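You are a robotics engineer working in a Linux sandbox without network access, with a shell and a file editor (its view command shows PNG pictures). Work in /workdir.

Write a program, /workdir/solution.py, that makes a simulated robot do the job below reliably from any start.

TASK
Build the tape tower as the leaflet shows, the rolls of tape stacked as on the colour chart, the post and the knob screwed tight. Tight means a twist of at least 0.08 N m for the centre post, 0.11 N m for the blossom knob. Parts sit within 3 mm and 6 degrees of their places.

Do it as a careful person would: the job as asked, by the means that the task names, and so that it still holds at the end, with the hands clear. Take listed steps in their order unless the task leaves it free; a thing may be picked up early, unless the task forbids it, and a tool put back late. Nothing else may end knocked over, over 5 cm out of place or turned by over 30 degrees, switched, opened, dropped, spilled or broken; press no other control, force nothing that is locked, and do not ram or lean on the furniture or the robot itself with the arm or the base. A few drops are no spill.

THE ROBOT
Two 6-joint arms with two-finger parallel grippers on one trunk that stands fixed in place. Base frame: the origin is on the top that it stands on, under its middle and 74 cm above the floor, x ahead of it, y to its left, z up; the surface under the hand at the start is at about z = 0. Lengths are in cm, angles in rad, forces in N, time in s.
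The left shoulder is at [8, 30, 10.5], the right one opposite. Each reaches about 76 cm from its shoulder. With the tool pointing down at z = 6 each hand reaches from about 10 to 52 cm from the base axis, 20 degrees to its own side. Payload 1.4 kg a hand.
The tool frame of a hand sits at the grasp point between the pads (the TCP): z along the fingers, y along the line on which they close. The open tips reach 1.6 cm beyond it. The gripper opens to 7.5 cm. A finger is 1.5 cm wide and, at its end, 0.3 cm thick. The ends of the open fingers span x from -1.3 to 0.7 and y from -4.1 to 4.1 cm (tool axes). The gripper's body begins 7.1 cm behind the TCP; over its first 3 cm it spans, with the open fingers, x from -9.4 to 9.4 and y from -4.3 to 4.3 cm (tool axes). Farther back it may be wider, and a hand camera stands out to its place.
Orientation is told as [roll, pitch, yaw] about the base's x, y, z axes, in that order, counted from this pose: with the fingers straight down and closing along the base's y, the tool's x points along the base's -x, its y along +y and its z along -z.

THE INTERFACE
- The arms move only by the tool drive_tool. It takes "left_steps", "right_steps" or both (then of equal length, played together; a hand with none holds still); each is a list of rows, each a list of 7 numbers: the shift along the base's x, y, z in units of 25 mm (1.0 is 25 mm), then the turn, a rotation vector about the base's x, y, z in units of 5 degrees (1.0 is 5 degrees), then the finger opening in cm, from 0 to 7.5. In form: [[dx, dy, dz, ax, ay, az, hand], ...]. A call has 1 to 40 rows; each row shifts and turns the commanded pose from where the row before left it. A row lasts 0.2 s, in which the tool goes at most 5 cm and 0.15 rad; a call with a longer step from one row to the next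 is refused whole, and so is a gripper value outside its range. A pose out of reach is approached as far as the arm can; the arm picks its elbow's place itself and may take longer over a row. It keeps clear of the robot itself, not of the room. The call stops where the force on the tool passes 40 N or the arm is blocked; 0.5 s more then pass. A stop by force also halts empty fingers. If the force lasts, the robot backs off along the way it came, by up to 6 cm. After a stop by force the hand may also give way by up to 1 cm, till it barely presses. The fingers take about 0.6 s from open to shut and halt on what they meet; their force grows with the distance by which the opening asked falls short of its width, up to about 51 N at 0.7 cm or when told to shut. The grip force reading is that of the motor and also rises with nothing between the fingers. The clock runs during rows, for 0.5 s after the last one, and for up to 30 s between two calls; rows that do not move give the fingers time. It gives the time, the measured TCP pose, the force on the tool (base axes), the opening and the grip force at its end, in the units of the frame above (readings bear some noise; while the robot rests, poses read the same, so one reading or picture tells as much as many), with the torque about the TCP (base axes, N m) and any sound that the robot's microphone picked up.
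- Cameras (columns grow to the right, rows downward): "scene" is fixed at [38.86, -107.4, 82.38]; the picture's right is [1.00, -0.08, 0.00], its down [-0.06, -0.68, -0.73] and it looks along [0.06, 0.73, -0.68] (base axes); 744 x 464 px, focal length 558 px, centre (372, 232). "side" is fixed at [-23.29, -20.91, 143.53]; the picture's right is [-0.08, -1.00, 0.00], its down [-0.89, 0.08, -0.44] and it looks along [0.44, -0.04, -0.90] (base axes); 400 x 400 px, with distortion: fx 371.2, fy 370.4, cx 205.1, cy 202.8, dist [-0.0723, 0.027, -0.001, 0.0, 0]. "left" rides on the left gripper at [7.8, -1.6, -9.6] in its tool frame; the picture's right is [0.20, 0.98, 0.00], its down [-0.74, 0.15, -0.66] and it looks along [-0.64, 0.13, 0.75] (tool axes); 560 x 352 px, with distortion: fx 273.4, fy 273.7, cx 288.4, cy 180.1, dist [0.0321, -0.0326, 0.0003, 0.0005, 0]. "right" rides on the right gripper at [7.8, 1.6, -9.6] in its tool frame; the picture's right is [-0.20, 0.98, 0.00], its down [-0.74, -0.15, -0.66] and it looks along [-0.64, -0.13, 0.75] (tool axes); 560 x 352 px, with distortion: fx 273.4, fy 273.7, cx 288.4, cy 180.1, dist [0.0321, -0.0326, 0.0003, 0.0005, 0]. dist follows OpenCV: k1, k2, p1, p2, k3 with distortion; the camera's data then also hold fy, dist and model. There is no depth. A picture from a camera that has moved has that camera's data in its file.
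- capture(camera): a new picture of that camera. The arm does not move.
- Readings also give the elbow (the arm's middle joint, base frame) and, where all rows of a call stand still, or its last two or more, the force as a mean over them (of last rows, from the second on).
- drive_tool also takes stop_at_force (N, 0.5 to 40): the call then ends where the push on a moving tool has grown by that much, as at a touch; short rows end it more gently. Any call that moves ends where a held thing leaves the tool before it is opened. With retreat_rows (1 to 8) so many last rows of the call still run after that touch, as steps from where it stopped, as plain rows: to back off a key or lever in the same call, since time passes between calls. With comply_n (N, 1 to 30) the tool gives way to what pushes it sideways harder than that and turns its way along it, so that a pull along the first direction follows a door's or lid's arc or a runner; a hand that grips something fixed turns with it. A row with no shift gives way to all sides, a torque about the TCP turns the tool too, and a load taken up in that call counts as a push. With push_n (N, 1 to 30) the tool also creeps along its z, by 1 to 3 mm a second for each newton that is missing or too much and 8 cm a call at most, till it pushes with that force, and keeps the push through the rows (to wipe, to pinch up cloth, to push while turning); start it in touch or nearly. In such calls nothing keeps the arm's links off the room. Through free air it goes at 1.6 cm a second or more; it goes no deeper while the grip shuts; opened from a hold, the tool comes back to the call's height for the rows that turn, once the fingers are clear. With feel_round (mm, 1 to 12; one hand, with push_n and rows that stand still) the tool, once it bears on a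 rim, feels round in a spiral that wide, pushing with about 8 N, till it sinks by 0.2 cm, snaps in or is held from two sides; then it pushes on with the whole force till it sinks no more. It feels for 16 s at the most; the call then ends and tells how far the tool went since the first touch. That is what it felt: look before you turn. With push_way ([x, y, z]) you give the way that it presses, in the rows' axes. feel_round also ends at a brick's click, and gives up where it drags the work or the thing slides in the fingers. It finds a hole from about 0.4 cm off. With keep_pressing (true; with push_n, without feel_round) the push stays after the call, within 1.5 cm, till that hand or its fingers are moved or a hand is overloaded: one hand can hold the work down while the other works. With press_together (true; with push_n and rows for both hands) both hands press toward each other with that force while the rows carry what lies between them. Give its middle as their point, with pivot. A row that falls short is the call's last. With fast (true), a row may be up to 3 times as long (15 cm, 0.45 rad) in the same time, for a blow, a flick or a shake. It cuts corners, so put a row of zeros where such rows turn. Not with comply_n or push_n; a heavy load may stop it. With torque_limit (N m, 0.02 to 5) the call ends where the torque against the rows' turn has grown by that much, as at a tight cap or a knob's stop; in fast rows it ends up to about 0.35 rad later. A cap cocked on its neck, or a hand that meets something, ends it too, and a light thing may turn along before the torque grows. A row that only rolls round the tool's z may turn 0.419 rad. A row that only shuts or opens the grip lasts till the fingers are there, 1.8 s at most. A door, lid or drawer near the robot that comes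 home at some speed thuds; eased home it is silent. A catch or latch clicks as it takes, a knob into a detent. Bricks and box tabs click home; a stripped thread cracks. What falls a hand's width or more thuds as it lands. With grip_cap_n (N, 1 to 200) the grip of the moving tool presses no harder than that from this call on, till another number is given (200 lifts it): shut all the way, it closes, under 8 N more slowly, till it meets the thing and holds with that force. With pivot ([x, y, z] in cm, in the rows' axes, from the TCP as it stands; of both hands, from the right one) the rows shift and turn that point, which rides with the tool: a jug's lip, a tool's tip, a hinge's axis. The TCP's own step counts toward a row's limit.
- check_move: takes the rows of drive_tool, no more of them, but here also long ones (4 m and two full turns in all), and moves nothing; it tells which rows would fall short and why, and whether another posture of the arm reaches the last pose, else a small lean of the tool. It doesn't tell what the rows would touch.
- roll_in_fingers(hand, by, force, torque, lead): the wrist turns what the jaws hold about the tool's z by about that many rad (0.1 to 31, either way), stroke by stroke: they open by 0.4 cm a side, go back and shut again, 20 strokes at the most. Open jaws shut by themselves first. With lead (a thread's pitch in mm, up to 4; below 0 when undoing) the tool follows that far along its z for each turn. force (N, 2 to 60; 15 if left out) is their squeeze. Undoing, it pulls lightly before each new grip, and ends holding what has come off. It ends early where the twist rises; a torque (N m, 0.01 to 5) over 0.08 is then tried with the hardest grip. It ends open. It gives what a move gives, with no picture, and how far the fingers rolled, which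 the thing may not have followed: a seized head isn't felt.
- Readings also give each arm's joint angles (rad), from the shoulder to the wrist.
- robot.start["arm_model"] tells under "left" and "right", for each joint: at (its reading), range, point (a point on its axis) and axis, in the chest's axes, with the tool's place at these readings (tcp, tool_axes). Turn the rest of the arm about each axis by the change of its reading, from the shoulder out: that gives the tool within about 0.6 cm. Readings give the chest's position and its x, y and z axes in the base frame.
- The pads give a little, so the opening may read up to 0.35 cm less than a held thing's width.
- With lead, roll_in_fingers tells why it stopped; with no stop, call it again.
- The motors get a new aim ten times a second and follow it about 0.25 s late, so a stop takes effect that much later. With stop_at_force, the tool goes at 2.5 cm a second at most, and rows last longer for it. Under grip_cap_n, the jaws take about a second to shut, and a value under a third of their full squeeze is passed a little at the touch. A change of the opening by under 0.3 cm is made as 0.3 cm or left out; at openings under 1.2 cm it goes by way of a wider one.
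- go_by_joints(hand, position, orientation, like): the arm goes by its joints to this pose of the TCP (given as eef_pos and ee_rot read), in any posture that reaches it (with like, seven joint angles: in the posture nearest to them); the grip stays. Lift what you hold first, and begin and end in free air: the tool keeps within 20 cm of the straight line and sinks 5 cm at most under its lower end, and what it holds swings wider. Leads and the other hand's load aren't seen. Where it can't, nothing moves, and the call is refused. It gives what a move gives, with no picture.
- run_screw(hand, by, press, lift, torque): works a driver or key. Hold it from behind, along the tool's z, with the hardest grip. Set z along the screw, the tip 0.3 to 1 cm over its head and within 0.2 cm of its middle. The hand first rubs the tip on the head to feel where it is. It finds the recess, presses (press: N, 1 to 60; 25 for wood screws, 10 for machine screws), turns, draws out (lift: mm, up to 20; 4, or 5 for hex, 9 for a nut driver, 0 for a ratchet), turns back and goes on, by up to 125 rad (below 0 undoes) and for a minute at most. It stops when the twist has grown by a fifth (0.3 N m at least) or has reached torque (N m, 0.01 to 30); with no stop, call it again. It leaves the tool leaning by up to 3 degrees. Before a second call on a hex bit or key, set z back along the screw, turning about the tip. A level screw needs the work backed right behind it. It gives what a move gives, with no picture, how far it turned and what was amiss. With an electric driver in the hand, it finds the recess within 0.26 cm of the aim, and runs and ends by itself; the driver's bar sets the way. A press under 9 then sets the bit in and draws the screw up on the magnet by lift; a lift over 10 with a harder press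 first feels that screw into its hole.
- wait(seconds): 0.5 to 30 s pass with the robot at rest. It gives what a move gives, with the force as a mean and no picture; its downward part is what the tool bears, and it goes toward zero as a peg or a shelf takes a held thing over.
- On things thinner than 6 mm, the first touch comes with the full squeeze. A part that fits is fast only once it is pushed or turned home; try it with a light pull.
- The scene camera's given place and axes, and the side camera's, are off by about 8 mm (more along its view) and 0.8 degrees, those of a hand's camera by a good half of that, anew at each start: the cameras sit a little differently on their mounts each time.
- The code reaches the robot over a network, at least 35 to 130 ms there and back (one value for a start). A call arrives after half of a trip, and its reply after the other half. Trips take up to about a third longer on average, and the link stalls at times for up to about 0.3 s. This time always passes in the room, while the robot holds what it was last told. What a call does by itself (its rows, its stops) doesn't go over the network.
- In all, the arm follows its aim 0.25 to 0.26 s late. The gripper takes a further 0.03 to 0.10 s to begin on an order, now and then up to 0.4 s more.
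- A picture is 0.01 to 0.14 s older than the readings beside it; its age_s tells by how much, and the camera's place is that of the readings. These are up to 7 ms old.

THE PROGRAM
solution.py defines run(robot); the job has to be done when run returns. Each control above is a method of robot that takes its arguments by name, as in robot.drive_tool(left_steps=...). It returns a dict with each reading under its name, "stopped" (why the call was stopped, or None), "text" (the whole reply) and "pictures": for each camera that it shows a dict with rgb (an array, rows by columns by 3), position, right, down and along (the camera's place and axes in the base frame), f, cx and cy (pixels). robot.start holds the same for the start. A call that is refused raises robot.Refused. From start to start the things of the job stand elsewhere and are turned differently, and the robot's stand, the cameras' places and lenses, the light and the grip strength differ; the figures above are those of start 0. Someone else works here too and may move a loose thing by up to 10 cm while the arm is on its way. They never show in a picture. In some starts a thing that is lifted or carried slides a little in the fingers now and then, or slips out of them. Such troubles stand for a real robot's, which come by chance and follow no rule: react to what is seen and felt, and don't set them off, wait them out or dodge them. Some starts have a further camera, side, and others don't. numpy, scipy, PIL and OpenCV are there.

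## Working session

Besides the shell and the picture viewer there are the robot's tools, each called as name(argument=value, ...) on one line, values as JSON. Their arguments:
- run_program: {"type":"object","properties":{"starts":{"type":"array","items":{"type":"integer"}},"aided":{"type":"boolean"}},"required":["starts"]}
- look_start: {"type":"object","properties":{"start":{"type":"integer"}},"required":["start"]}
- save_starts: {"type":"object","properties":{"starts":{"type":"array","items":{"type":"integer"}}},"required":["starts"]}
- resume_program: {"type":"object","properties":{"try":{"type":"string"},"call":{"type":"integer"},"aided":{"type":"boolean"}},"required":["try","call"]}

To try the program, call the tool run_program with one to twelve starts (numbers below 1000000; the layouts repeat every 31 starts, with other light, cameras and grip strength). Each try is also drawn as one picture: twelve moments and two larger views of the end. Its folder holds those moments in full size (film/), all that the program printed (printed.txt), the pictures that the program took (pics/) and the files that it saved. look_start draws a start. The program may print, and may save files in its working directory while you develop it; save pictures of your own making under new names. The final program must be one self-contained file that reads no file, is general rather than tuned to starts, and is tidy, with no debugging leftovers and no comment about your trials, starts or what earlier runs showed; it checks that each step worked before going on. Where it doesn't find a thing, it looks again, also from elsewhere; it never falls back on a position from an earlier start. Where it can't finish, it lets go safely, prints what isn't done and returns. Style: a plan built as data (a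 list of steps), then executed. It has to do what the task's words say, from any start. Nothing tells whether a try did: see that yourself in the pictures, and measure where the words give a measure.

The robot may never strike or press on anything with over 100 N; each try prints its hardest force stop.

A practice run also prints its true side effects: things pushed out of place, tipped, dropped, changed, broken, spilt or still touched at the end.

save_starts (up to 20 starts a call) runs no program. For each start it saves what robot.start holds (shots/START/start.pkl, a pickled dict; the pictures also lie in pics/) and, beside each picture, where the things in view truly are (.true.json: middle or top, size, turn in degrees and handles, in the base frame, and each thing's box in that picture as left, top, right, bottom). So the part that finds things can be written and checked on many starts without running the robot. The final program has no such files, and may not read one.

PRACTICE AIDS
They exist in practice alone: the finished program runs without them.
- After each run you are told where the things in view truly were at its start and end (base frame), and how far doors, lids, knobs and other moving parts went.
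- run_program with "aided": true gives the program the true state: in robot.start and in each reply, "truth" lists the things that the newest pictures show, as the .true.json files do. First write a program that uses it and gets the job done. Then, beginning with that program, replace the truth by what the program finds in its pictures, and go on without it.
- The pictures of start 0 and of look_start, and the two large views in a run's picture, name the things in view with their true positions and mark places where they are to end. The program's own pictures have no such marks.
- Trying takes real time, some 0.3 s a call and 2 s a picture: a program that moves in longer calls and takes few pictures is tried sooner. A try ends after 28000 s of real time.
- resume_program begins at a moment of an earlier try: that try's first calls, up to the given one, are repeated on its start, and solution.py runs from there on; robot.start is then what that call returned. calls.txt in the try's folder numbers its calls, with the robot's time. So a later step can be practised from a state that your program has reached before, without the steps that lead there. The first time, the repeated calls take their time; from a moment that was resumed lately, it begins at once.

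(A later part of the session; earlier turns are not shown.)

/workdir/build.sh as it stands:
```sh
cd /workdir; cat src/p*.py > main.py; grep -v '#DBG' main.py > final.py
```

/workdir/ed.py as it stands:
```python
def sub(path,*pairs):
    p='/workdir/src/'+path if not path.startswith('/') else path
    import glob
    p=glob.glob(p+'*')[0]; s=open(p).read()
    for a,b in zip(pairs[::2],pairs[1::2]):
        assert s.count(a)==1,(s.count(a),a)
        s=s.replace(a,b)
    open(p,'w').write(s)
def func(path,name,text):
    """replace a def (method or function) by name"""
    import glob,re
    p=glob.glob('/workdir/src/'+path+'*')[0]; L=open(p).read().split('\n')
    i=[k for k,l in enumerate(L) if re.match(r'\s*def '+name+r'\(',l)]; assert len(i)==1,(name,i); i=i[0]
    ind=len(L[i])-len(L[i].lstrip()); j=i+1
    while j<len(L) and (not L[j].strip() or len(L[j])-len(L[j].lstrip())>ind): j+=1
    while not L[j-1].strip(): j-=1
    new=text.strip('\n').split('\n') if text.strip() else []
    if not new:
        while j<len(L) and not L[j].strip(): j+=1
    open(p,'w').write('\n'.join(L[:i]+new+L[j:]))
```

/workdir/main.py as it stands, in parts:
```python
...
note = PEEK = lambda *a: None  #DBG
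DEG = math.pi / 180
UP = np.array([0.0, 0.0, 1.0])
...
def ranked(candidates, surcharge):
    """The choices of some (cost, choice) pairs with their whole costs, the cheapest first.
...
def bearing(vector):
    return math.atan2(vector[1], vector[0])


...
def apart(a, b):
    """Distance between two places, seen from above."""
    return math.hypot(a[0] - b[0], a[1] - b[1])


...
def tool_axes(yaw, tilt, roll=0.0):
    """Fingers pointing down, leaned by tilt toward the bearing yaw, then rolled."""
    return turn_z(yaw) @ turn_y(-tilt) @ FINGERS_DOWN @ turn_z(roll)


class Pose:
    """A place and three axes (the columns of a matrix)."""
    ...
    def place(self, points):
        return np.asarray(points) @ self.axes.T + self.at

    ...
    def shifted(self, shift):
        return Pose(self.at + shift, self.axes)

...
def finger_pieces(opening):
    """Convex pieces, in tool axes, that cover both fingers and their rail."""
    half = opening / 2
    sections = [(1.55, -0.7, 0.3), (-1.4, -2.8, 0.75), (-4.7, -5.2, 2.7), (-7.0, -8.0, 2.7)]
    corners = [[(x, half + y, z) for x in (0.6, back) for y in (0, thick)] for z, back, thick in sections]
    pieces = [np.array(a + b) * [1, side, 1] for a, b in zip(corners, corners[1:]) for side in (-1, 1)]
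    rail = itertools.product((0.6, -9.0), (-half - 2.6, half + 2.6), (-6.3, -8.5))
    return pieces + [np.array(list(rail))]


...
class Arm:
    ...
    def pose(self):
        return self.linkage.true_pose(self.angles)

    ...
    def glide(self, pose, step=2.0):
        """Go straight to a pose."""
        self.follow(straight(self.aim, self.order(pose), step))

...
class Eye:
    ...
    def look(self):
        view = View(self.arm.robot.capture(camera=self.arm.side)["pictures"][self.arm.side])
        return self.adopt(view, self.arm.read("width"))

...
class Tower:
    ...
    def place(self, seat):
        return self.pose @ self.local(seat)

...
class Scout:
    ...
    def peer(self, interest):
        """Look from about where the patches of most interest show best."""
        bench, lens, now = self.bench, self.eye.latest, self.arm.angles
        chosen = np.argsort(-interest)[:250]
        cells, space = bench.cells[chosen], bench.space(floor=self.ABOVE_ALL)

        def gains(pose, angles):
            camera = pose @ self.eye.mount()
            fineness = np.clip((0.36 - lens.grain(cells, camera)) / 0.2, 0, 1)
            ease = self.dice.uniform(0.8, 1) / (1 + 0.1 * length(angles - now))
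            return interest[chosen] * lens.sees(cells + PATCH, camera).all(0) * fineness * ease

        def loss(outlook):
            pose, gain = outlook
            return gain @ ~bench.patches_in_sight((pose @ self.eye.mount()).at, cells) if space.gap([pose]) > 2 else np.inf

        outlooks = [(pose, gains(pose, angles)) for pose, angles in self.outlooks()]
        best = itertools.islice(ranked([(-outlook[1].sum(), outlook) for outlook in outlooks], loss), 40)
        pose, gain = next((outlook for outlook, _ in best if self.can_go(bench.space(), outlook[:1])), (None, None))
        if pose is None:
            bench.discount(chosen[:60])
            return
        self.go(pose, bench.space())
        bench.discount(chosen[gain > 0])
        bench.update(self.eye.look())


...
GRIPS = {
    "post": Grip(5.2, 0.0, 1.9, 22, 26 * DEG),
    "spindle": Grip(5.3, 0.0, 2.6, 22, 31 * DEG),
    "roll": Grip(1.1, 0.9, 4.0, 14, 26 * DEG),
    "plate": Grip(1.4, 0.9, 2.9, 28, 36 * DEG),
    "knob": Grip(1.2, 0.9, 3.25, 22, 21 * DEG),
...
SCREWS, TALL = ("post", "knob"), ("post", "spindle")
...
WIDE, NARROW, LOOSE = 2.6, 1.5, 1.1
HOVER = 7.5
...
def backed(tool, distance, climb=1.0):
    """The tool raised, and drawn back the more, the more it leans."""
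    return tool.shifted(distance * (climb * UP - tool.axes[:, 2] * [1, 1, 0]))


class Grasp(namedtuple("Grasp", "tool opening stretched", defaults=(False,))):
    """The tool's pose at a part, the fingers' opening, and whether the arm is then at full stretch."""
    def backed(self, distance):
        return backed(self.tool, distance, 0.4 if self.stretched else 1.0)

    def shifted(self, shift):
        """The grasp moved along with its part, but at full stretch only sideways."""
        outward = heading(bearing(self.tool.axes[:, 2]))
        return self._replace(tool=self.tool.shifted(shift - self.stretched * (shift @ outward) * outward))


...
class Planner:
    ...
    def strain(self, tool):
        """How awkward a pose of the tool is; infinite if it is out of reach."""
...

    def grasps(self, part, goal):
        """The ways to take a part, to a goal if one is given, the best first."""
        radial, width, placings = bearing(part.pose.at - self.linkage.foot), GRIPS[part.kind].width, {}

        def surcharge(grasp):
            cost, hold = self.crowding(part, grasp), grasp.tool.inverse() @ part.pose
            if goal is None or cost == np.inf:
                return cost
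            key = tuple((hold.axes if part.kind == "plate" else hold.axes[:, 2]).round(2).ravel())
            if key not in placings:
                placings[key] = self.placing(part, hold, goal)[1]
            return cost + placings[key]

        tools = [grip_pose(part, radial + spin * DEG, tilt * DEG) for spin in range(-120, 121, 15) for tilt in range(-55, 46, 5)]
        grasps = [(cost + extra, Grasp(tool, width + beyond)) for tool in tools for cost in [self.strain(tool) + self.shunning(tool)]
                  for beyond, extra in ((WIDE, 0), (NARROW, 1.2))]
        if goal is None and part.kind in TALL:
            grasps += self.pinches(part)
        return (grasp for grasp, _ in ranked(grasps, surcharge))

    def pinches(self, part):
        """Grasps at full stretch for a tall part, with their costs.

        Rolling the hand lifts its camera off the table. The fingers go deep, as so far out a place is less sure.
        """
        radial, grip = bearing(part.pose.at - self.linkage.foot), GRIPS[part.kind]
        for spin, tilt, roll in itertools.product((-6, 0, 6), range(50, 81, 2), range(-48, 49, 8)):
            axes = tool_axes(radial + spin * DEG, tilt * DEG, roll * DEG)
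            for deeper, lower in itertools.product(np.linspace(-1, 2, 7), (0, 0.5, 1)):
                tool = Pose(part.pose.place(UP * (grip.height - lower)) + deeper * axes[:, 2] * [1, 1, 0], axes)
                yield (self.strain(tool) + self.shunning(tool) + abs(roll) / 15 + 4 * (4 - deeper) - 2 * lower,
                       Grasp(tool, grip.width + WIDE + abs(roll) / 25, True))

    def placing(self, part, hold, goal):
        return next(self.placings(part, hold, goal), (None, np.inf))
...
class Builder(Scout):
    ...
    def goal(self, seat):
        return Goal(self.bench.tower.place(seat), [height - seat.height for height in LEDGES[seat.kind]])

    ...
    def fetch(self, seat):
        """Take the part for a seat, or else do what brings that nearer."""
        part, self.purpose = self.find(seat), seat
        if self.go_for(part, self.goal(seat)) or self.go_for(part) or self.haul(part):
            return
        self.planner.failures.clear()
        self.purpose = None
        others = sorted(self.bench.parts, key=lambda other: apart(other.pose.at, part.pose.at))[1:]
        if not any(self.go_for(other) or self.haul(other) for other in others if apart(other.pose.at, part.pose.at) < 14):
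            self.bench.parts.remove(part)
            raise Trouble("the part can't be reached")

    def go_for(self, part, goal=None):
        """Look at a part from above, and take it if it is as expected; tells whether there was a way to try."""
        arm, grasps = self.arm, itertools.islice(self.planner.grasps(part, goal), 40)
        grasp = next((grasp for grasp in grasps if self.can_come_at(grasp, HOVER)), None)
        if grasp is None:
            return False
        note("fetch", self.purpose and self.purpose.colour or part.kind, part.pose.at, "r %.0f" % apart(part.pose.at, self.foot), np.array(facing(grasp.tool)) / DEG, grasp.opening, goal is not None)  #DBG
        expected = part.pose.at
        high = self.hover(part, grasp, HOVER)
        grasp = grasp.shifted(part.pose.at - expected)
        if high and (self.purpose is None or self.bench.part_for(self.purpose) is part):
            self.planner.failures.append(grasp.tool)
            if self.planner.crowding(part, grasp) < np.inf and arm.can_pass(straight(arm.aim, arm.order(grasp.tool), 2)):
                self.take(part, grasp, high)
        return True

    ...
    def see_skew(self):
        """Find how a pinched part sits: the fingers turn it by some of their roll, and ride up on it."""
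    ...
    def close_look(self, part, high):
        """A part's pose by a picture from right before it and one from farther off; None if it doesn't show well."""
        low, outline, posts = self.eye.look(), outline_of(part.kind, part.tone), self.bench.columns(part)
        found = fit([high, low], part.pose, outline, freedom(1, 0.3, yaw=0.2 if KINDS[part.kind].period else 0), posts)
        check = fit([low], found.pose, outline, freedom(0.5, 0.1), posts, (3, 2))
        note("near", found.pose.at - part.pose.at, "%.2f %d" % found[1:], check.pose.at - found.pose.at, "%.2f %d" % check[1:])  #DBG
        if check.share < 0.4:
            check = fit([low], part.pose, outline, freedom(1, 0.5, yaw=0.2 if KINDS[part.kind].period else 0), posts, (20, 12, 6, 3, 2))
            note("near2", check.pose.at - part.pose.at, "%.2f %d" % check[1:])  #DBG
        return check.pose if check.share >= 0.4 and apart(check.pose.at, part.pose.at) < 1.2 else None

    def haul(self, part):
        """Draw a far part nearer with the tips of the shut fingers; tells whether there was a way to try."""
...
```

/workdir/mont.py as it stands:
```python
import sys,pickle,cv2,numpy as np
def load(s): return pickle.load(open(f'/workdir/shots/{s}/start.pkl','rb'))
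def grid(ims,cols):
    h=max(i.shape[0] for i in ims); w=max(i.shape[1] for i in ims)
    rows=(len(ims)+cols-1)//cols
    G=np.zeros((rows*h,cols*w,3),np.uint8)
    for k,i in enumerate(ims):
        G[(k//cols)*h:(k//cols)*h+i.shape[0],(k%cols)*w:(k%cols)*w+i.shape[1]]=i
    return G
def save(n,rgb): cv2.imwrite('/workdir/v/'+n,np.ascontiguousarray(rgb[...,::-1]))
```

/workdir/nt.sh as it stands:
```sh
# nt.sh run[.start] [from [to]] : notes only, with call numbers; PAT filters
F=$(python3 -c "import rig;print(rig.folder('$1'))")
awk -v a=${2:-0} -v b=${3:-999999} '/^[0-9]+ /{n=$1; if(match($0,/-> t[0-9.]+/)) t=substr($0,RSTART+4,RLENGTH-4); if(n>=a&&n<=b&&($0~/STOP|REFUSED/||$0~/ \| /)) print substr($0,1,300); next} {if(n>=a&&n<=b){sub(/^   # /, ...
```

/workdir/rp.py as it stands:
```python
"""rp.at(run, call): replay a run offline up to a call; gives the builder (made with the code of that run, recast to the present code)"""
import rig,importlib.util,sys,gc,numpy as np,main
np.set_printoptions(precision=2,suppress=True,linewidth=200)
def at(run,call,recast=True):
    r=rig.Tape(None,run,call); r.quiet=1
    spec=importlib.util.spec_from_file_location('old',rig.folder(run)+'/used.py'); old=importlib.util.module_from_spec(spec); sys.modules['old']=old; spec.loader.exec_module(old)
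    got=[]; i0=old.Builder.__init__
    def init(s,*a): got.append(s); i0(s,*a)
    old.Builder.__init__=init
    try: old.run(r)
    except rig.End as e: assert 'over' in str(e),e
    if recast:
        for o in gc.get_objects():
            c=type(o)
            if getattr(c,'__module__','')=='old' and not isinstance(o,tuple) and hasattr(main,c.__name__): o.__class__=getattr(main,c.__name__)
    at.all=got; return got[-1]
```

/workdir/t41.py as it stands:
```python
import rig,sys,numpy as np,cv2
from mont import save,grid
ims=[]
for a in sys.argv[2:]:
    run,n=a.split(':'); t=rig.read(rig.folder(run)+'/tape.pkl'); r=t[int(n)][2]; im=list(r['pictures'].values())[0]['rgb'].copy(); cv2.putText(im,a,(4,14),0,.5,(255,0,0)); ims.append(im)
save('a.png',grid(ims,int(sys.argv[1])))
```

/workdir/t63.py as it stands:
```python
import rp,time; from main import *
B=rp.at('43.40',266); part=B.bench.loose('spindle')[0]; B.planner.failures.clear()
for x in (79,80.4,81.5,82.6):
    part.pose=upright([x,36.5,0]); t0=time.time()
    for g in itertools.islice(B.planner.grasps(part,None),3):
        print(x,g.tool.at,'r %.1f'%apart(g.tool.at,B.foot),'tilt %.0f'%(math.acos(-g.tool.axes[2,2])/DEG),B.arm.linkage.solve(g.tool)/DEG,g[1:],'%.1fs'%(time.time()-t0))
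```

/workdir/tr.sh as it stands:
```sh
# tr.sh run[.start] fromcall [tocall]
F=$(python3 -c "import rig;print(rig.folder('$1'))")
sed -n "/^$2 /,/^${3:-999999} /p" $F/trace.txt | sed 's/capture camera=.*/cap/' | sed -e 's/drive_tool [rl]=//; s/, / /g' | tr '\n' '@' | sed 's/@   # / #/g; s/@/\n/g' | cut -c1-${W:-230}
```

```bash
cd /workdir && export OMP_NUM_THREADS=1 OPENBLAS_NUM_THREADS=1; cat > /tmp/e.py <<'E'
from ed import *
func('p7','pinches','''    def pinches(self, part):
        """The ways to take a tall part at full stretch, the best first.

        Rolling the hand lifts its camera off the table. The fingers go deep, as so far out a place is less sure.
        """
        radial, grip, grasps = bearing(part.pose.at - self.linkage.foot), GRIPS[part.kind], []
        for spin, tilt, roll in itertools.product((-6, 0, 6), range(50, 81, 2), range(-48, 49, 8)):
            axes = tool_axes(radial + spin * DEG, tilt * DEG, roll * DEG)
            for deeper, lower in itertools.product(np.linspace(-3, 2, 11), (0, 0.5, 1)):
                tool = Pose(part.pose.place(UP * (grip.height - lower)) + deeper * axes[:, 2] * [1, 1, 0], axes)
                grasps.append((self.strain(tool) + abs(roll) / 15 - 5 * deeper - 2 * lower,
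                               Grasp(tool, grip.width + WIDE + abs(roll) / 25, True)))
        return (grasp for grasp, _ in ranked(grasps, functools.partial(self.crowding, part)))
''')
sub('p7','''        if goal is None and part.kind in TALL:
            grasps += self.pinches(part)
''','','def grasps(self, part, goal):','def grasps(self, part, goal=None):')
sub('p8','''        if not any(self.go_for(other) or self.haul(other) for other in others if apart(other.pose.at, part.pose.at) < 14):
            self.bench.parts.remove(part)
''','''        if any(self.go_for(other) or self.haul(other) for other in others if apart(other.pose.at, part.pose.at) < 14):
            return
        if not (part.kind in TALL and self.go_for(part, self.planner.pinches(part))):
            self.bench.parts.remove(part)
''','''        if self.go_for(part, self.goal(seat)) or''','''        if self.go_for(part, self.planner.grasps(part, self.goal(seat))) or''',
'''    def go_for(self, part, goal=None):
''','''    def go_for(self, part, grasps=None):
''','''        arm, grasps = self.arm, itertools.islice(self.planner.grasps(part, goal), 40)
''','''        arm, grasps = self.arm, itertools.islice(grasps or self.planner.grasps(part), 40)
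''',', grasp.opening, goal is not None)  #DBG',', grasp.opening)  #DBG',
'''        if pose is None:
            return arm.glide(grasp.backed(HOVER))
        grasp = grasp.shifted(pose.at - part.pose.at)
''','''        if pose is None or apart(grasp.shifted(pose.at - part.pose.at).tool.at, grasp.tool.at) > 1.2:
            return arm.glide(grasp.backed(HOVER))
        grasp = grasp.shifted(pose.at - part.pose.at)
''',''' if check.share >= 0.4 and apart(check.pose.at, part.pose.at) < 1.2 else None''',''' if check.share >= 0.4 else None''')
E
PYTHONPATH=/workdir:$PYTHONPATH python3 /tmp/e.py; sh build.sh; sed -i 's/B.planner.grasps(part,None)/B.planner.pinches(part)/; s/^for x in/B.bench.parts.pop()\nfor x in/; s/82.6):/82.6,84):/' t63.py; python3 t63.py; cat > hook.py <<'E'
import main
from main import *
def hook(b,plan,r):
    main.PEEK=lambda s:(s.eye.look(),r.note('PEEK',s.arm.pose.at,s.arm.angles/DEG))
    return plan[:1]
E
```

```text
79 [80.87 36.87  4.3 ] r 75.2 tilt 72 [  6.51  80.51   7.74  14.59  -5.74 -42.85] (6.800000000000001, True) 1.1s
79 [80.89 36.87  4.3 ] r 75.2 tilt 74 [  6.9   76.23  19.09   5.5   -5.42 -50.59] (7.12, True) 1.1s
79 [80.87 36.87  4.3 ] r 75.2 tilt 72 [  6.92  78.45  12.85  11.53  -5.35 -50.72] (7.12, True) 1.1s
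80.4 [82.33 36.88  4.8 ] r 76.6 tilt 80 [  6.72  82.19  11.26   1.34  -5.61 -50.18] (7.12, True) 0.9s
80.4 [82.33 36.88  5.3 ] r 76.6 tilt 80 [  6.72  81.9   10.72   2.17  -5.61 -50.18] (7.12, True) 0.9s
80.4 [81.83 36.78  4.3 ] r 76.1 tilt 76 [  6.72  82.14   8.88   7.79  -5.55 -50.47] (7.12, True) 0.9s
81.5 [82.47 36.69  4.8 ] r 76.7 tilt 80 [  6.55  83.66   8.27   2.86  -5.71 -50.2 ] (7.12, True) 0.8s
81.5 [82.47 36.69  5.3 ] r 76.7 tilt 80 [  6.55  83.47   7.52   3.8   -5.71 -50.2 ] (7.12, True) 0.8s
81.5 [81.98 36.59  4.8 ] r 76.2 tilt 78 [  6.53  80.46  12.97   3.37  -5.7  -50.35] (7.12, True) 0.9s
82.6 [82.11 36.46  4.8 ] r 76.4 tilt 80 [  7.96  82.89   9.85   2.02   1.66 -48.89] (7.12, True) 0.7s
82.6 [82.12 36.41  4.8 ] r 76.4 tilt 78 [  6.36  81.76  10.31   4.73  -5.8  -50.38] (7.12, True) 0.8s
82.6 [82.12 36.41  4.8 ] r 76.4 tilt 80 [  6.34  79.77  16.19  -1.17  -5.85 -50.23] (7.12, True) 0.8s
84 [82.55 36.22  4.8 ] r 76.8 tilt 80 [  6.15  84.25   7.06   3.48  -5.95 -50.25] (7.12, True) 0.7s
84 [82.55 36.22  5.3 ] r 76.8 tilt 80 [  6.15  84.13   6.17   4.49  -5.95 -50.25] (7.12, True) 0.7s
84 [82.04 36.34  4.8 ] r 76.3 tilt 80 [  7.88  81.93  11.8    1.03   1.66 -48.89] (7.12, True) 0.7s
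```

resume_program(try="043_start40", call=266)

```text
start 40: the program ran to its end; ended at 473 s after 75 calls; force stops 0; side effects: none; picture: runs/047_start40/film.png
truly, at the start (base frame, cm): wooden spindle middle [37.0, 34.9, 3.8], turned 93.0 degrees; wooden spindle middle [59.3, 14.7, 3.8], turned -105.0 degrees; wooden spindle middle [82.6, 37.1, 3.8], turned -7.0 degrees; red tape roll middle [57.6, 59.0, 0.8], turned -37.0 degrees; orange tape roll middle [19.5, 6.2, 0.8], turned 124.0 degrees; yellow tape roll middle [75.7, 38.4, 0.8], turned -40.0 degrees; white tape roll middle [2.7, 17.4, 0.8], turned 111.0 degrees; blue tape roll middle [48.7, 10.1, 0.8], turned -4.0 degrees; teal tape roll middle [51.6, 34.9, 0.8], turned -48.0 degrees; green tape roll middle [14.1, 13.8, 0.8], turned 69.0 degrees; grey tape roll middle [42.0, 45.0, 0.8], turned 64.0 degrees; black tape roll middle [55.0, 26.2, 0.8], turned 41.0 degrees; brown tape roll middle [24.8, 33.6, 0.8], turned -131.0 degrees; purple tape roll middle [24.1, 17.4, 0.8], turned 161.0 degrees; pink tape roll middle [44.6, 2.2, 0.8], turned -145.0 degrees; pink top plate middle [32.1, -2.6, 1.0], turned 48.0 degrees
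truly, at the end (base frame, cm): wooden spindle middle [46.3, 23.2, 5.8], turned 72.0 degrees; wooden spindle middle [40.4, 17.3, 5.8], turned -80.0 degrees; wooden spindle middle [38.3, 25.3, 5.8], turned -25.0 degrees; red tape roll middle [57.6, 59.0, 0.8], turned -37.0 degrees; orange tape roll middle [19.5, 6.2, 0.8], turned 124.0 degrees; yellow tape roll middle [70.7, 36.7, 0.8], turned -33.0 degrees; white tape roll middle [2.7, 17.4, 0.8], turned 111.0 degrees; blue tape roll middle [48.7, 10.1, 0.8], turned -4.0 degrees; teal tape roll middle [51.6, 34.9, 0.8], turned -48.0 degrees; green tape roll middle [14.1, 13.8, 0.8], turned 69.0 degrees; grey tape roll middle [42.0, 45.0, 0.8], turned 64.0 degrees; black tape roll middle [55.0, 26.2, 0.8], turned 41.0 degrees; brown tape roll middle [24.8, 33.6, 0.8], turned -131.0 degrees; purple tape roll middle [24.1, 17.4, 0.8], turned 161.0 degrees; pink tape roll middle [44.6, 2.2, 0.8], turned -145.0 degrees; pink top plate middle [32.1, -2.6, 1.0], turned 48.0 degrees
```

```bash
cd /workdir && export OMP_NUM_THREADS=1 OPENBLAS_NUM_THREADS=1; NOT='low|drag' sh nt.sh 47.40 266 | cut -c1-200
```

```text
266 fetch spindle [80.51 36.49 .] r 75 [21.22 70.82] 5.2 False
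266 SWITCH
267 haul roll [73.8 37.89 0] [-8.59 -3.41 0] [.81 .32 -.5] [1.86 1.06 2.03]
269 hover True [-.33 .09 .11]
284 fetch spindle [80.41 36.62 -.03] r 75 [22. 79.82] 7.12
286 hover True [-.03 -.02 -.04]
289 near [.1 .04 -.06] .22 22 [.11 .1 .02] .04 2
289 near2 [.98 .09 -.01] .63 33
292 PEEK [82.34 37.06 4.7] [6.85 82.37 11.24 1.05 -5.65 -50.19]
294 PEEK [82.53 37.26 5.2] [7.03 83.51 8.68 1.5 -5.46 -50.26]
294 hold [.37 -.1 -1.24]
296 skew [.43 .07 -.37] [-.98 -.01 -.18] .46 17
296 aside [39. 36. .]
298 inhand [-.07 -.03 -.01] [.3 -.1 0] .37 13 [-.06 -.03 -.03] [.4 -.1 0] .34 12
310 fetch spindle [39.22 36.01 .] r 34 [10.24 15.] 5.2
312 hover True [.3 .1 .]
315 near [.02 .02 -.03] .75 76 [. .01 .] .78 40
318 PEEK [39.44 36.09 5.12] [10.35 12.9 91.23 56.58 -1.36 -1.1]
320 PEEK [39.52 36.16 5.15] [10.44 13.08 90.94 56.69 -1.33 -1.02]
320 hold [-.05 -.02 -.12]
324 tower [.04 .02 -.02] -.0 z -.03 .74 106
324 inhand [-.02 -.02 0] [. -.3 .] .85 29
326 tower [. -.02 -.02] -.1 z -.05 .70 88
326 inhand [0 . .] [. -.1 0] .88 30
338 REST spindle .03 [-.06 .]
341 CONFIRM spindle [0 -.01 .02] .4 .73 37
341 DONE set a spindle on the front peg
```

```bash
cd /workdir && mv hook.py hook_peek.py
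```

```text
(no output)
```

run_program(starts=[71,80,102,111])

```text
start 71: the program ran to its end; ended at 1237 s after 1142 calls; force stops 2, the hardest at 48 N; side effects: none; picture: runs/048_start71/film.png
truly, at the start (base frame, cm): wooden spindle middle [37.0, 34.9, 3.8], turned 93.0 degrees; wooden spindle middle [59.3, 14.7, 3.8], turned -105.0 degrees; wooden spindle middle [82.6, 37.1, 3.8], turned -7.0 degrees; red tape roll middle [57.6, 59.0, 0.8], turned -37.0 degrees; orange tape roll middle [19.5, 6.2, 0.8], turned 124.0 degrees; yellow tape roll middle [75.7, 38.4, 0.8], turned -40.0 degrees; white tape roll middle [2.7, 17.4, 0.8], turned 111.0 degrees; blue tape roll middle [48.7, 10.1, 0.8], turned -4.0 degrees; teal tape roll middle [51.6, 34.9, 0.8], turned -48.0 degrees; green tape roll middle [14.1, 13.8, 0.8], turned 69.0 degrees; grey tape roll middle [42.0, 45.0, 0.8], turned 64.0 degrees; black tape roll middle [55.0, 26.2, 0.8], turned 41.0 degrees; brown tape roll middle [24.8, 33.6, 0.8], turned -131.0 degrees; purple tape roll middle [24.1, 17.4, 0.8], turned 161.0 degrees; pink tape roll middle [44.6, 2.2, 0.8], turned -145.0 degrees; pink top plate middle [32.1, -2.6, 1.0], turned 48.0 degrees
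truly, at the end (base frame, cm): wooden spindle middle [46.4, 23.2, 5.8], turned 72.0 degrees; wooden spindle middle [40.4, 17.5, 5.8], turned -94.0 degrees; wooden spindle middle [38.4, 25.6, 5.8], turned -34.0 degrees; red tape roll middle [46.5, 23.1, 2.8], turned -64.0 degrees; orange tape roll middle [46.5, 23.0, 4.3], turned 176.0 degrees; yellow tape roll middle [46.4, 23.1, 5.8], turned -48.0 degrees; white tape roll middle [46.3, 23.2, 7.3], turned 0.0 degrees; blue tape roll middle [40.4, 17.5, 2.8], turned -31.0 degrees; teal tape roll middle [40.4, 17.4, 4.3], turned -108.0 degrees; green tape roll middle [40.4, 17.5, 5.8], turned 85.0 degrees; grey tape roll middle [40.3, 17.3, 7.3], turned -14.0 degrees; black tape roll middle [38.3, 25.5, 2.8], turned 34.0 degrees; brown tape roll middle [38.2, 25.5, 4.3], turned 162.0 degrees; purple tape roll middle [38.2, 25.5, 5.8], turned 173.0 degrees; pink tape roll middle [38.2, 25.5, 7.3], turned -119.0 degrees; pink top plate middle [42.8, 22.4, 9.7], turned 103.0 degrees
Trouble while trying to stack the white roll at the back left: stopped in row 4 (left hand): the force on the tool passed its limit at 43 N (the readings are from after the stop) (hand on the robot's body); the commanded pose is now the measured one
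Trouble while trying to stack the white roll at the back left: stopped in row 3 (left hand): the force on the tool passed its limit at 48 N (the readings are from after the stop) (hand on the robot's body); the commanded pose is now the measured one
The tape tower is built.

start 80: the program ran to its end; ended at 1238 s after 870 calls; force stops 0; side effects: none; picture: runs/048_start80/film.png
truly, at the start (base frame, cm): wooden spindle middle [64.4, 26.9, 3.8], turned -119.0 degrees; wooden spindle middle [44.4, 35.4, 3.8], turned -36.0 degrees; wooden spindle middle [72.0, 35.5, 3.8], turned 101.0 degrees; red tape roll middle [63.5, 39.4, 0.8], turned -50.0 degrees; orange tape roll middle [49.7, 7.5, 0.8], turned -144.0 degrees; yellow tape roll middle [82.4, 35.0, 0.8], turned 162.0 degrees; white tape roll middle [54.2, 28.1, 0.8], turned 22.0 degrees; blue tape roll middle [27.9, 39.0, 0.8], turned -150.0 degrees; teal tape roll middle [45.9, 43.5, 0.8], turned 52.0 degrees; green tape roll middle [18.3, 24.4, 0.8], turned -2.0 degrees; grey tape roll middle [63.1, 54.1, 0.8], turned -93.0 degrees; black tape roll middle [59.4, 20.8, 0.8], turned -116.0 degrees; brown tape roll middle [20.9, 10.9, 0.8], turned -129.0 degrees; purple tape roll middle [33.3, 48.2, 0.8], turned -1.0 degrees; pink tape roll middle [31.8, -7.8, 0.8], turned 55.0 degrees; pink top plate middle [23.3, -1.4, 1.0], turned 45.0 degrees
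truly, at the end (base frame, cm): wooden spindle middle [40.4, 17.3, 5.8], turned -123.0 degrees; wooden spindle middle [46.3, 23.2, 5.8], turned -54.0 degrees; wooden spindle middle [38.3, 25.3, 5.8], turned 91.0 degrees; red tape roll middle [46.3, 23.1, 2.8], turned -54.0 degrees; orange tape roll middle [46.5, 23.2, 4.3], turned -127.0 degrees; yellow tape roll middle [78.5, 33.1, 2.1], turned 95.0 degrees; white tape roll middle [54.2, 28.1, 0.8], turned 22.0 degrees; blue tape roll middle [27.9, 39.0, 0.8], turned -150.0 degrees; teal tape roll middle [45.9, 43.5, 0.8], turned 52.0 degrees; green tape roll middle [18.3, 24.4, 0.8], turned -2.0 degrees; grey tape roll middle [63.1, 54.1, 0.8], turned -93.0 degrees; black tape roll middle [59.4, 20.8, 0.8], turned -116.0 degrees; brown tape roll middle [20.9, 10.9, 0.8], turned -129.0 degrees; purple tape roll middle [33.3, 48.2, 0.8], turned -1.0 degrees; pink tape roll middle [31.8, -7.8, 0.8], turned 55.0 degrees; pink top plate middle [23.3, -1.4, 1.0], turned 45.0 degrees
Trouble while trying to set a spindle on the front peg: the part can't be reached
Trouble while trying to stack the yellow roll at the back left: the part is nowhere to be seen
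Trouble while trying to stack the yellow roll at the back left: the part is nowhere to be seen
Trouble while trying to stack the yellow roll at the back left: the part is nowhere to be seen
Trouble while trying to stack the yellow roll at the back left: the part is nowhere to be seen
Trouble while trying to stack the yellow roll at the back left: the part is nowhere to be seen
Trouble while trying to stack the yellow roll at the back left: the part is nowhere to be seen
Not done: stack the yellow roll at the back left
Not done: stack the white roll at the back left
Not done: stack the blue roll at the back right
Not done: stack the teal roll at the back right
Not done: stack the green roll at the back right
Not done: stack the grey roll at the back right
Not done: stack the black roll at the front
Not done: stack the brown roll at the front
Not done: stack the purple roll at the front
Not done: stack the pink roll at the front
Not done: put the top plate on
Not done: set the blossom knob on the post
Not done: screw the blossom knob tight
Not done: take the hand clear

start 102: the program ran to its end; ended at 1351 s after 1244 calls; force stops 2, the hardest at 53 N; side effects: none; picture: runs/048_start102/film.png
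truly, at the start (base frame, cm): wooden spindle middle [37.0, 34.9, 3.8], turned 93.0 degrees; wooden spindle middle [59.3, 14.7, 3.8], turned -105.0 degrees; wooden spindle middle [82.6, 37.1, 3.8], turned -7.0 degrees; red tape roll middle [57.6, 59.0, 0.8], turned -37.0 degrees; orange tape roll middle [19.5, 6.2, 0.8], turned 124.0 degrees; yellow tape roll middle [75.7, 38.4, 0.8], turned -40.0 degrees; white tape roll middle [2.7, 17.4, 0.8], turned 111.0 degrees; blue tape roll middle [48.7, 10.1, 0.8], turned -4.0 degrees; teal tape roll middle [51.6, 34.9, 0.8], turned -48.0 degrees; green tape roll middle [14.1, 13.8, 0.8], turned 69.0 degrees; grey tape roll middle [42.0, 45.0, 0.8], turned 64.0 degrees; black tape roll middle [55.0, 26.2, 0.8], turned 41.0 degrees; brown tape roll middle [24.8, 33.6, 0.8], turned -131.0 degrees; purple tape roll middle [24.1, 17.4, 0.8], turned 161.0 degrees; pink tape roll middle [44.6, 2.2, 0.8], turned -145.0 degrees; pink top plate middle [32.1, -2.6, 1.0], turned 48.0 degrees
truly, at the end (base frame, cm): wooden spindle middle [46.4, 23.1, 5.8], turned 69.0 degrees; wooden spindle middle [40.2, 17.5, 5.8], turned -83.0 degrees; wooden spindle middle [38.4, 25.6, 5.8], turned -31.0 degrees; red tape roll middle [46.4, 23.0, 2.8], turned -68.0 degrees; orange tape roll middle [46.4, 23.1, 4.3], turned 175.0 degrees; yellow tape roll middle [46.3, 23.0, 5.8], turned -52.0 degrees; white tape roll middle [46.3, 23.1, 7.3], turned -15.0 degrees; blue tape roll middle [40.2, 17.5, 2.8], turned -32.0 degrees; teal tape roll middle [40.1, 17.4, 4.3], turned -109.0 degrees; green tape roll middle [40.1, 17.4, 5.8], turned 69.0 degrees; grey tape roll middle [40.1, 17.4, 7.3], turned 0.0 degrees; black tape roll middle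 [38.3, 25.6, 2.8], turned 32.0 degrees; brown tape roll middle [38.3, 25.6, 4.3], turned 160.0 degrees; purple tape roll middle [38.3, 25.7, 5.8], turned 172.0 degrees; pink tape roll middle [38.5, 25.7, 7.3], turned -120.0 degrees; pink top plate middle [42.8, 22.3, 9.7], turned 103.0 degrees
Trouble while trying to stack the white roll at the back left: stopped in row 3 (left hand): the force on the tool passed its limit at 51 N (the readings are from after the stop) (hand on the robot's body); the commanded pose is now the measured one
Trouble while trying to stack the white roll at the back left: stopped in row 3 (left hand): the force on the tool passed its limit at 53 N (the readings are from after the stop) (hand on the robot's body); the commanded pose is now the measured one
The tape tower is built.

start 111: the program ran to its end; ended at 1256 s after 1133 calls; force stops 0; side effects: none; picture: runs/048_start111/film.png
truly, at the start (base frame, cm): wooden spindle middle [64.4, 26.9, 3.8], turned -119.0 degrees; wooden spindle middle [44.4, 35.4, 3.8], turned -36.0 degrees; wooden spindle middle [72.0, 35.5, 3.8], turned 101.0 degrees; red tape roll middle [63.5, 39.4, 0.8], turned -50.0 degrees; orange tape roll middle [49.7, 7.5, 0.8], turned -144.0 degrees; yellow tape roll middle [82.4, 35.0, 0.8], turned 162.0 degrees; white tape roll middle [54.2, 28.1, 0.8], turned 22.0 degrees; blue tape roll middle [27.9, 39.0, 0.8], turned -150.0 degrees; teal tape roll middle [45.9, 43.5, 0.8], turned 52.0 degrees; green tape roll middle [18.3, 24.4, 0.8], turned -2.0 degrees; grey tape roll middle [63.1, 54.1, 0.8], turned -93.0 degrees; black tape roll middle [59.4, 20.8, 0.8], turned -116.0 degrees; brown tape roll middle [20.9, 10.9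, 0.8], turned -129.0 degrees; purple tape roll middle [33.3, 48.2, 0.8], turned -1.0 degrees; pink tape roll middle [31.8, -7.8, 0.8], turned 55.0 degrees; pink top plate middle [23.3, -1.4, 1.0], turned 45.0 degrees
truly, at the end (base frame, cm): wooden spindle middle [40.4, 17.3, 5.8], turned -122.0 degrees; wooden spindle middle [46.3, 23.1, 5.8], turned -55.0 degrees; wooden spindle middle [38.3, 25.3, 5.8], turned 88.0 degrees; red tape roll middle [46.3, 23.1, 2.8], turned -70.0 degrees; orange tape roll middle [46.2, 23.2, 4.3], turned -127.0 degrees; yellow tape roll middle [46.2, 23.1, 5.8], turned 145.0 degrees; white tape roll middle [46.3, 23.1, 7.3], turned 28.0 degrees; blue tape roll middle [40.5, 17.4, 2.8], turned 120.0 degrees; teal tape roll middle [40.5, 17.2, 4.3], turned -19.0 degrees; green tape roll middle [40.5, 17.3, 5.8], turned -71.0 degrees; grey tape roll middle [40.3, 17.2, 7.3], turned -128.0 degrees; black tape roll middle [38.2, 25.3, 2.8], turned -148.0 degrees; brown tape roll middle [38.2, 25.3, 4.3], turned -99.0 degrees; purple tape roll middle [38.2, 25.4, 5.8], turned -60.0 degrees; pink tape roll middle [38.2, 25.3, 7.3], turned 102.0 degrees; pink top plate middle [42.8, 22.2, 9.7], turned 104.0 degrees
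The tape tower is built.
```

```bash
cd /workdir; export OMP_NUM_THREADS=1 OPENBLAS_NUM_THREADS=1; PAT='white|TROUBLE' sh nt.sh 48.71 | cut -c1-200; echo; PAT='white|TROUBLE' sh nt.sh 48.102 | cut -c1-200
```

```text
532 fetch white [.58 17.05 .] r 14 [-82.73 10.] 6.6
538 TROUBLE stack the white roll at the back left stopped in row 4 (left hand): the force on the tool passed its limit at 43 N (the readings are from after the stop) (hand on the robot's body); the co
544 fetch white [.59 17.15 .49] r 14 [-172.84 10.] 6.6
550 TROUBLE stack the white roll at the back left stopped in row 3 (left hand): the force on the tool passed its limit at 48 N (the readings are from after the stop) (hand on the robot's body); the co
556 fetch white [.78 17.03 .59] r 14 [-156.93 -10.] 6.6
585 REST white .29 [-.06 .]
588 CONFIRM white [.04 -.01 -.06] .1 .51 27
588 DONE stack the white roll at the back left

530 fetch white [.55 17.05 .] r 14 [-82.88 10.] 6.6
536 TROUBLE stack the white roll at the back left stopped in row 3 (left hand): the force on the tool passed its limit at 51 N (the readings are from after the stop) (hand on the robot's body); the co
542 fetch white [.56 17.15 .4] r 14 [-172.98 10.] 6.6
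548 TROUBLE stack the white roll at the back left stopped in row 3 (left hand): the force on the tool passed its limit at 53 N (the readings are from after the stop) (hand on the robot's body); the co
554 fetch white [.71 17.06 .51] r 14 [-157.29 -10.] 6.6
582 REST white .47 [-.06 .]
585 CONFIRM white [-.11 .04 .2] .1 .64 30
585 DONE stack the white roll at the back left
```

```bash
cd /workdir && PAT='haul|drag|hover|TROUBLE|fetch|DONE' sh nt.sh 48.80 | cut -c1-160 | head -90
```

```text
48 DONE make room round the base
49 fetch post [33.56 13.84 .12] r 32 [-30.39 10.] 4.5
51 hover True [-.02 -.03 -.01]
78 DONE set the centre post on the base
216 DONE screw the centre post tight
217 fetch spindle [43.14 35.48 -.05] r 38 [8.4 10.] 5.2
219 hover True [-.01 -.02 .]
247 DONE set a spindle on the back left peg
248 fetch spindle [63.21 26.9 0] r 57 [-3.11 30.] 5.2
250 hover True [.04 .03 -.04]
277 DONE set a spindle on the back right peg
278 fetch spindle [70.72 35.56 0] r 65 [4.91 45.] 5.2
280 hover True [-.03 -.03 -.05]
297 TROUBLE set a spindle on the front peg the part can't be reached
303 fetch spindle [48.02 35.96 0] r 42 [8.07 15.] 5.2
305 hover True [.52 .21 -.12]
332 DONE set a spindle on the front peg
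333 fetch red [62.33 39.42 .] r 57 [9.49 25.] 6.6
335 hover True [.08 .02 .06]
366 DONE stack the red roll at the back left
367 fetch orange [48.67 7.46 0] r 48 [-27.85 10.] 6.6
369 hover True [-.06 -.07 .13]
399 DONE stack the orange roll at the back left
400 haul roll [81.19 35.07 0] [-3.99 -.27 0] [.92 .06 -.39] [-1.45 -.4 2.]
402 hover True [-.16 -.02 -.14]
405 drag [.24 .13 .15] [10.2, 1.7, -1.7]
406 drag [.05 -.02 .18] [5.0, .7, .8]
407 drag [.13 -.08 .3] [5.5, .8, -.1]
408 drag [-.11 -.05 -.56] [6.0, .2, -1.1]
481 TROUBLE stack the yellow roll at the back left the part is nowhere to be seen
558 TROUBLE stack the yellow roll at the back left the part is nowhere to be seen
634 TROUBLE stack the yellow roll at the back left the part is nowhere to be seen
710 TROUBLE stack the yellow roll at the back left the part is nowhere to be seen
787 TROUBLE stack the yellow roll at the back left the part is nowhere to be seen
864 TROUBLE stack the yellow roll at the back left the part is nowhere to be seen
```

```bash
cd /workdir && export OMP_NUM_THREADS=1 OPENBLAS_NUM_THREADS=1; sh tr.sh 48.71 532 566 | cut -c1-250; python3 t41.py 3 48.71:534 48.71:537 48.71:546 48.71:549 48.71:558 48.71:561 && echo ok
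```

```text
532 check_move l=n8 d[-45.56 -7.62 -12.43] r[7.6 11.1 -73.0] w6.6 #fetch white [ 0.58 17.05  0.  ] r 14 [-82.73  10.  ] 6.6
533 n23 d[-45.76 -6.31 -4.94] r[7.5 11.2 -73.0] w6.6 -> t588.9 [-0.14 16.21 10.61] F[2.3 1.3 -1.0] T[0.01 0.02 -0.04] w6.58/0.1
534 cap #hover True [0.02 0.11 0.49]
535 check_move l=n4 d[0.21 -1.2 -7.01] r[-0.0 -0.2 0.0] w6.6
536 n3 d[0.15 -0.77 -4.51] r[-0.0 -0.1 0.0] w6.6 -> t590.5 [0.72 15.87 7.59] F[-1.2 0.1 18.8] T[0.42 -0.68 0.1] w6.58/0.0
537 cap #near [ 0.05 -0.2  -0.21] 0.58 88 [-0.03  0.03 -0.01] 0.75 57
538 n4 d[-0.53 -0.79 -4.09] r[0.4 1.3 -0.0] w6.6 -> t591.8 [0.74 15.42 7.29] F[-0.7 -0.9 0.3] T[0.03 -0.03 -0.05] w6.58/0.1 STOP stopped in row 4 (left hand): the force on the tool passed its limit at 43 N (the readings are from a
539 n3 d[0.0 0.0 0.0] r[0.0 0.0 0.0] w7.5 -> t593.1 [0.7 15.42 7.28] F[-0.5 0.6 0.4] T[-0.01 -0.04 -0.02] w7.5/0.1 | stops so far: 1 the hardest at 43 N
540 n3 d[-0.26 0.78 3.98] r[0.2 0.3 0.1] w7.5 -> t594.3 [0.68 16.7 10.94] F[0.4 -0.1 -1.7] T[-0.03 0.0 -0.05] w7.5/0.0 | stops so far: 1 the hardest at 43 N
541 check_move l=n5 d[36.07 -7.82 9.65] r[-7.7 -7.6 93.9] w7.5
542 n17 d[36.07 -7.82 9.65] r[-7.6 -7.6 93.9] w7.5 -> t599.0 [36.34 8.96 20.85] F[-4.4 3.7 -4.0] T[-0.1 -0.02 -0.06] w7.5/0.1 | stops so far: 1 the hardest at 43 N
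543 cap #overlook [39.59 21.61 -0.11] 15.5 0.73 170
544 check_move l=n10 d[-36.35 6.85 -17.57] r[16.6 7.6 -183.0] w6.6 #fetch white [ 0.59 17.15  0.49] r 14 [-172.84   10.  ] 6.6
545 n31 d[-34.84 6.98 -10.08] r[16.4 7.4 -183.0] w6.6 -> t606.4 [1.75 15.72 10.68] F[1.2 -0.6 1.4] T[0.07 -0.05 -0.03] w6.61/0.1 | stops so far: 1 the hardest at 43 N
546 cap #hover True [ 0.19 -0.12  0.1 ]
547 check_move l=n4 d[-1.29 -0.26 -7.39] r[0.0 0.3 -0.0] w6.6
548 n3 d[-0.79 -0.22 -4.89] r[0.0 0.2 -0.0] w6.6 -> t607.9 [1.3 15.86 7.65] F[-0.1 -3.6 25.3] T[1.52 -0.14 -0.02] w6.58/0.1 | stops so far: 1 the hardest at 43 N
549 cap #near [ 0.03 -0.22 -0.33] 0.53 80 [0.03 0.03 0.01] 0.70 53
550 n4 d[-0.72 -0.94 -4.12] r[0.1 1.9 -0.5] w6.6 -> t609.1 [1.45 15.92 7.91] F[0.2 -0.9 5.9] T[0.2 0.0 -0.04] w6.61/0.1 STOP stopped in row 3 (left hand): the force on the tool passed its limit at 48 N (the readings are from after
551 n3 d[0.0 0.0 0.0] r[0.0 0.0 0.0] w7.5 -> t610.5 [1.4 15.48 8.05] F[-0.5 -1.5 7.4] T[0.5 -0.07 -0.01] w7.48/0.1 | stops so far: 2 the hardest at 48 N
552 n3 d[0.54 -0.32 4.13] r[-0.8 -0.2 -0.3] w7.5 -> t611.6 [1.92 15.7 11.17] F[-1.0 -0.1 -1.3] T[-0.02 -0.01 0.05] w7.5/0.0 | stops so far: 2 the hardest at 48 N
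553 check_move l=n8 d[34.51 -7.14 8.93] r[-21.1 -5.4 182.0] w7.5
554 n31 d[34.51 -7.14 8.93] r[-21.0 -5.6 182.0] w7.5 -> t619.1 [36.45 8.43 20.41] F[0.3 -0.8 0.1] T[0.0 -0.01 0.0] w7.5/0.1 | stops so far: 2 the hardest at 48 N
555 cap #overlook [39.61 21.64 -0.07] 15.5 0.72 169
556 check_move l=n11 d[-36.72 6.82 -18.06] r[34.9 -14.5 -164.1] w6.6 #fetch white [ 0.78 17.03  0.59] r 14 [-156.93  -10.  ] 6.6
557 n33 d[-37.92 6.33 -10.56] r[34.5 -14.7 -164.1] w6.6 -> t627.6 [-1.54 14.86 9.87] F[0.5 0.6 1.5] T[0.02 0.0 0.04] w6.58/0.1 | stops so far: 2 the hardest at 48 N
558 cap #hover True [-0.   -0.02  0.12]
559 check_move l=n4 d[1.2 0.46 -7.38] r[-0.0 -0.1 0.0] w6.6
560 n3 d[0.79 0.3 -4.88] r[-0.0 -0.1 0.0] w6.6 -> t629.1 [-0.91 15.15 4.9] F[-1.5 0.1 1.9] T[0.06 -0.01 0.03] w6.58/0.1 | stops so far: 2 the hardest at 48 N
561 cap #near [-0.05 -0.08 -0.03] 0.66 99 [-0.    0.01  0.01] 0.65 49
562 n2 d[0.28 0.07 -2.12] r[-0.0 -0.0 0.0] w6.6 -> t630.2 [-0.7 15.28 2.88] F[-0.8 -1.0 0.3] T[0.07 0.04 -0.02] w6.58/0.0 | stops so far: 2 the hardest at 48 N
563 n1 d[0.42 -0.09 0.13] r[-0.4 -0.9 0.2] w6.6 -> t630.9 [-0.24 15.09 2.93] F[0.2 0.9 0.1] T[0.01 0.03 -0.01] w6.58/0.2 | stops so far: 2 the hardest at 48 N
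564 n3 d[0.0 0.0 0.0] r[0.0 0.0 0.0] w0.0 grip_cap_n=14 -> t634.0 [-0.17 15.08 2.91] F[-0.3 0.6 1.1] T[0.0 -0.04 -0.01] w3.95/12.3 | stops so far: 2 the hardest at 48 N #hold [-0.06 -0.14  0.8 ]
565 n3 d[-0.93 -0.22 3.37] r[0.3 0.3 -0.3] w0.0 -> t635.1 [-0.94 14.78 6.11] F[2.5 1.3 -1.4] T[-0.04 0.02 -0.05] w3.95/11.6 | stops so far: 2 the hardest at 48 N
566 check_move l=n13 d[47.18 8.58 1.69] r[-16.3 24.6 249.7] w0.0
ok
```

View /workdir/v/a.png

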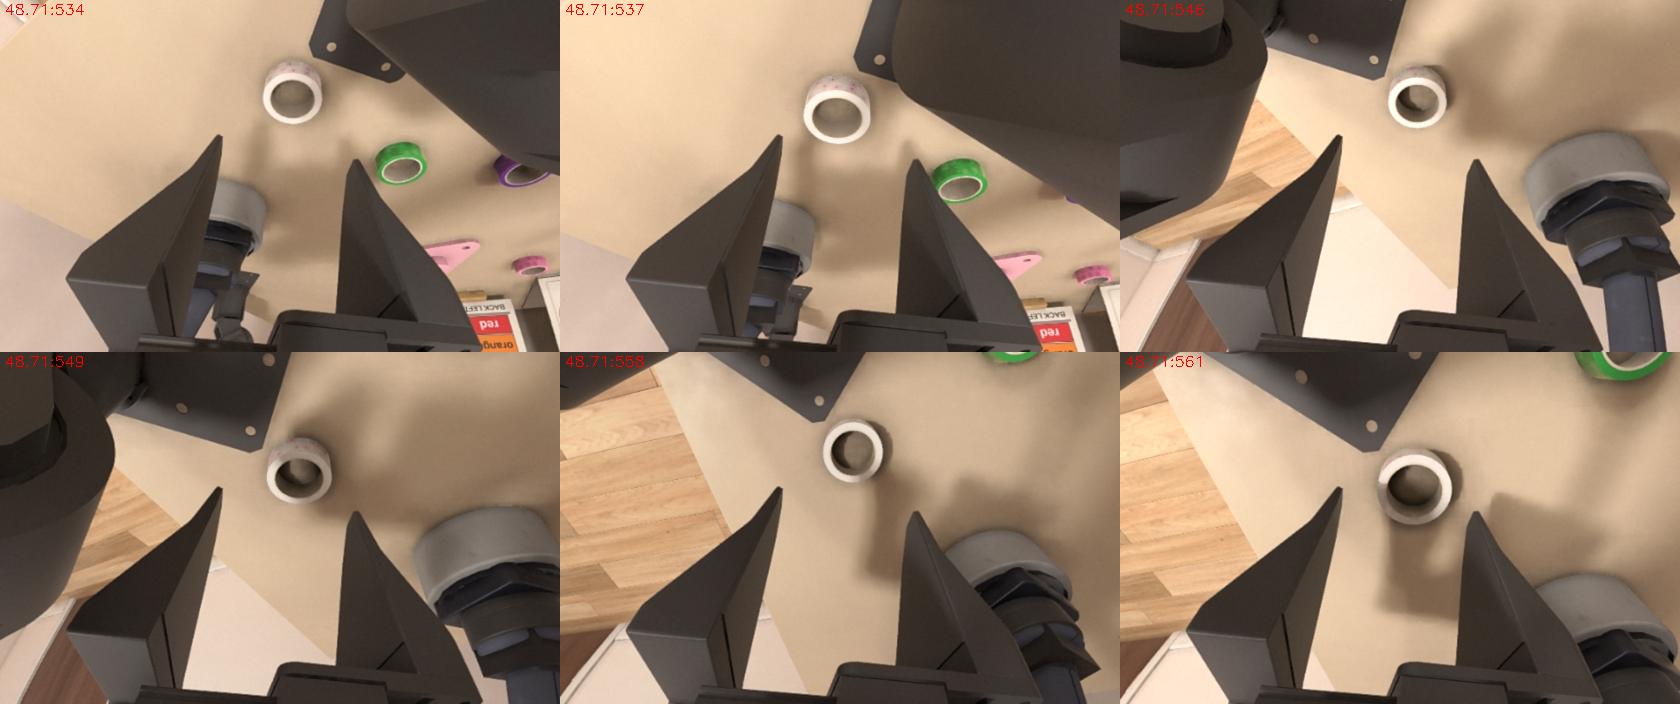

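```bash
cd /workdir && ls runs/048_start71/film; ls shots/71/pics shots/40/pics 2>/dev/null
```

```text
00_0s.png
01_47s.png
02_98s.png
03_159s.png
04_224s.png
05_307s.png
06_422s.png
07_583s.png
08_764s.png
09_941s.png
10_1098s.png
11_1237s.png
shots/40/pics:
000_left.json
000_left.png
000_left.true.json
000_right.json
000_right.png
000_right.true.json
000_scene.json
000_scene.png
000_scene.true.json
000_side.json
000_side.png
000_side.true.json

shots/71/pics:
000_left.json
000_left.png
000_left.true.json
000_right.json
000_right.png
000_right.true.json
000_scene.json
000_scene.png
000_scene.true.json
000_side.json
000_side.png
000_side.true.json
```

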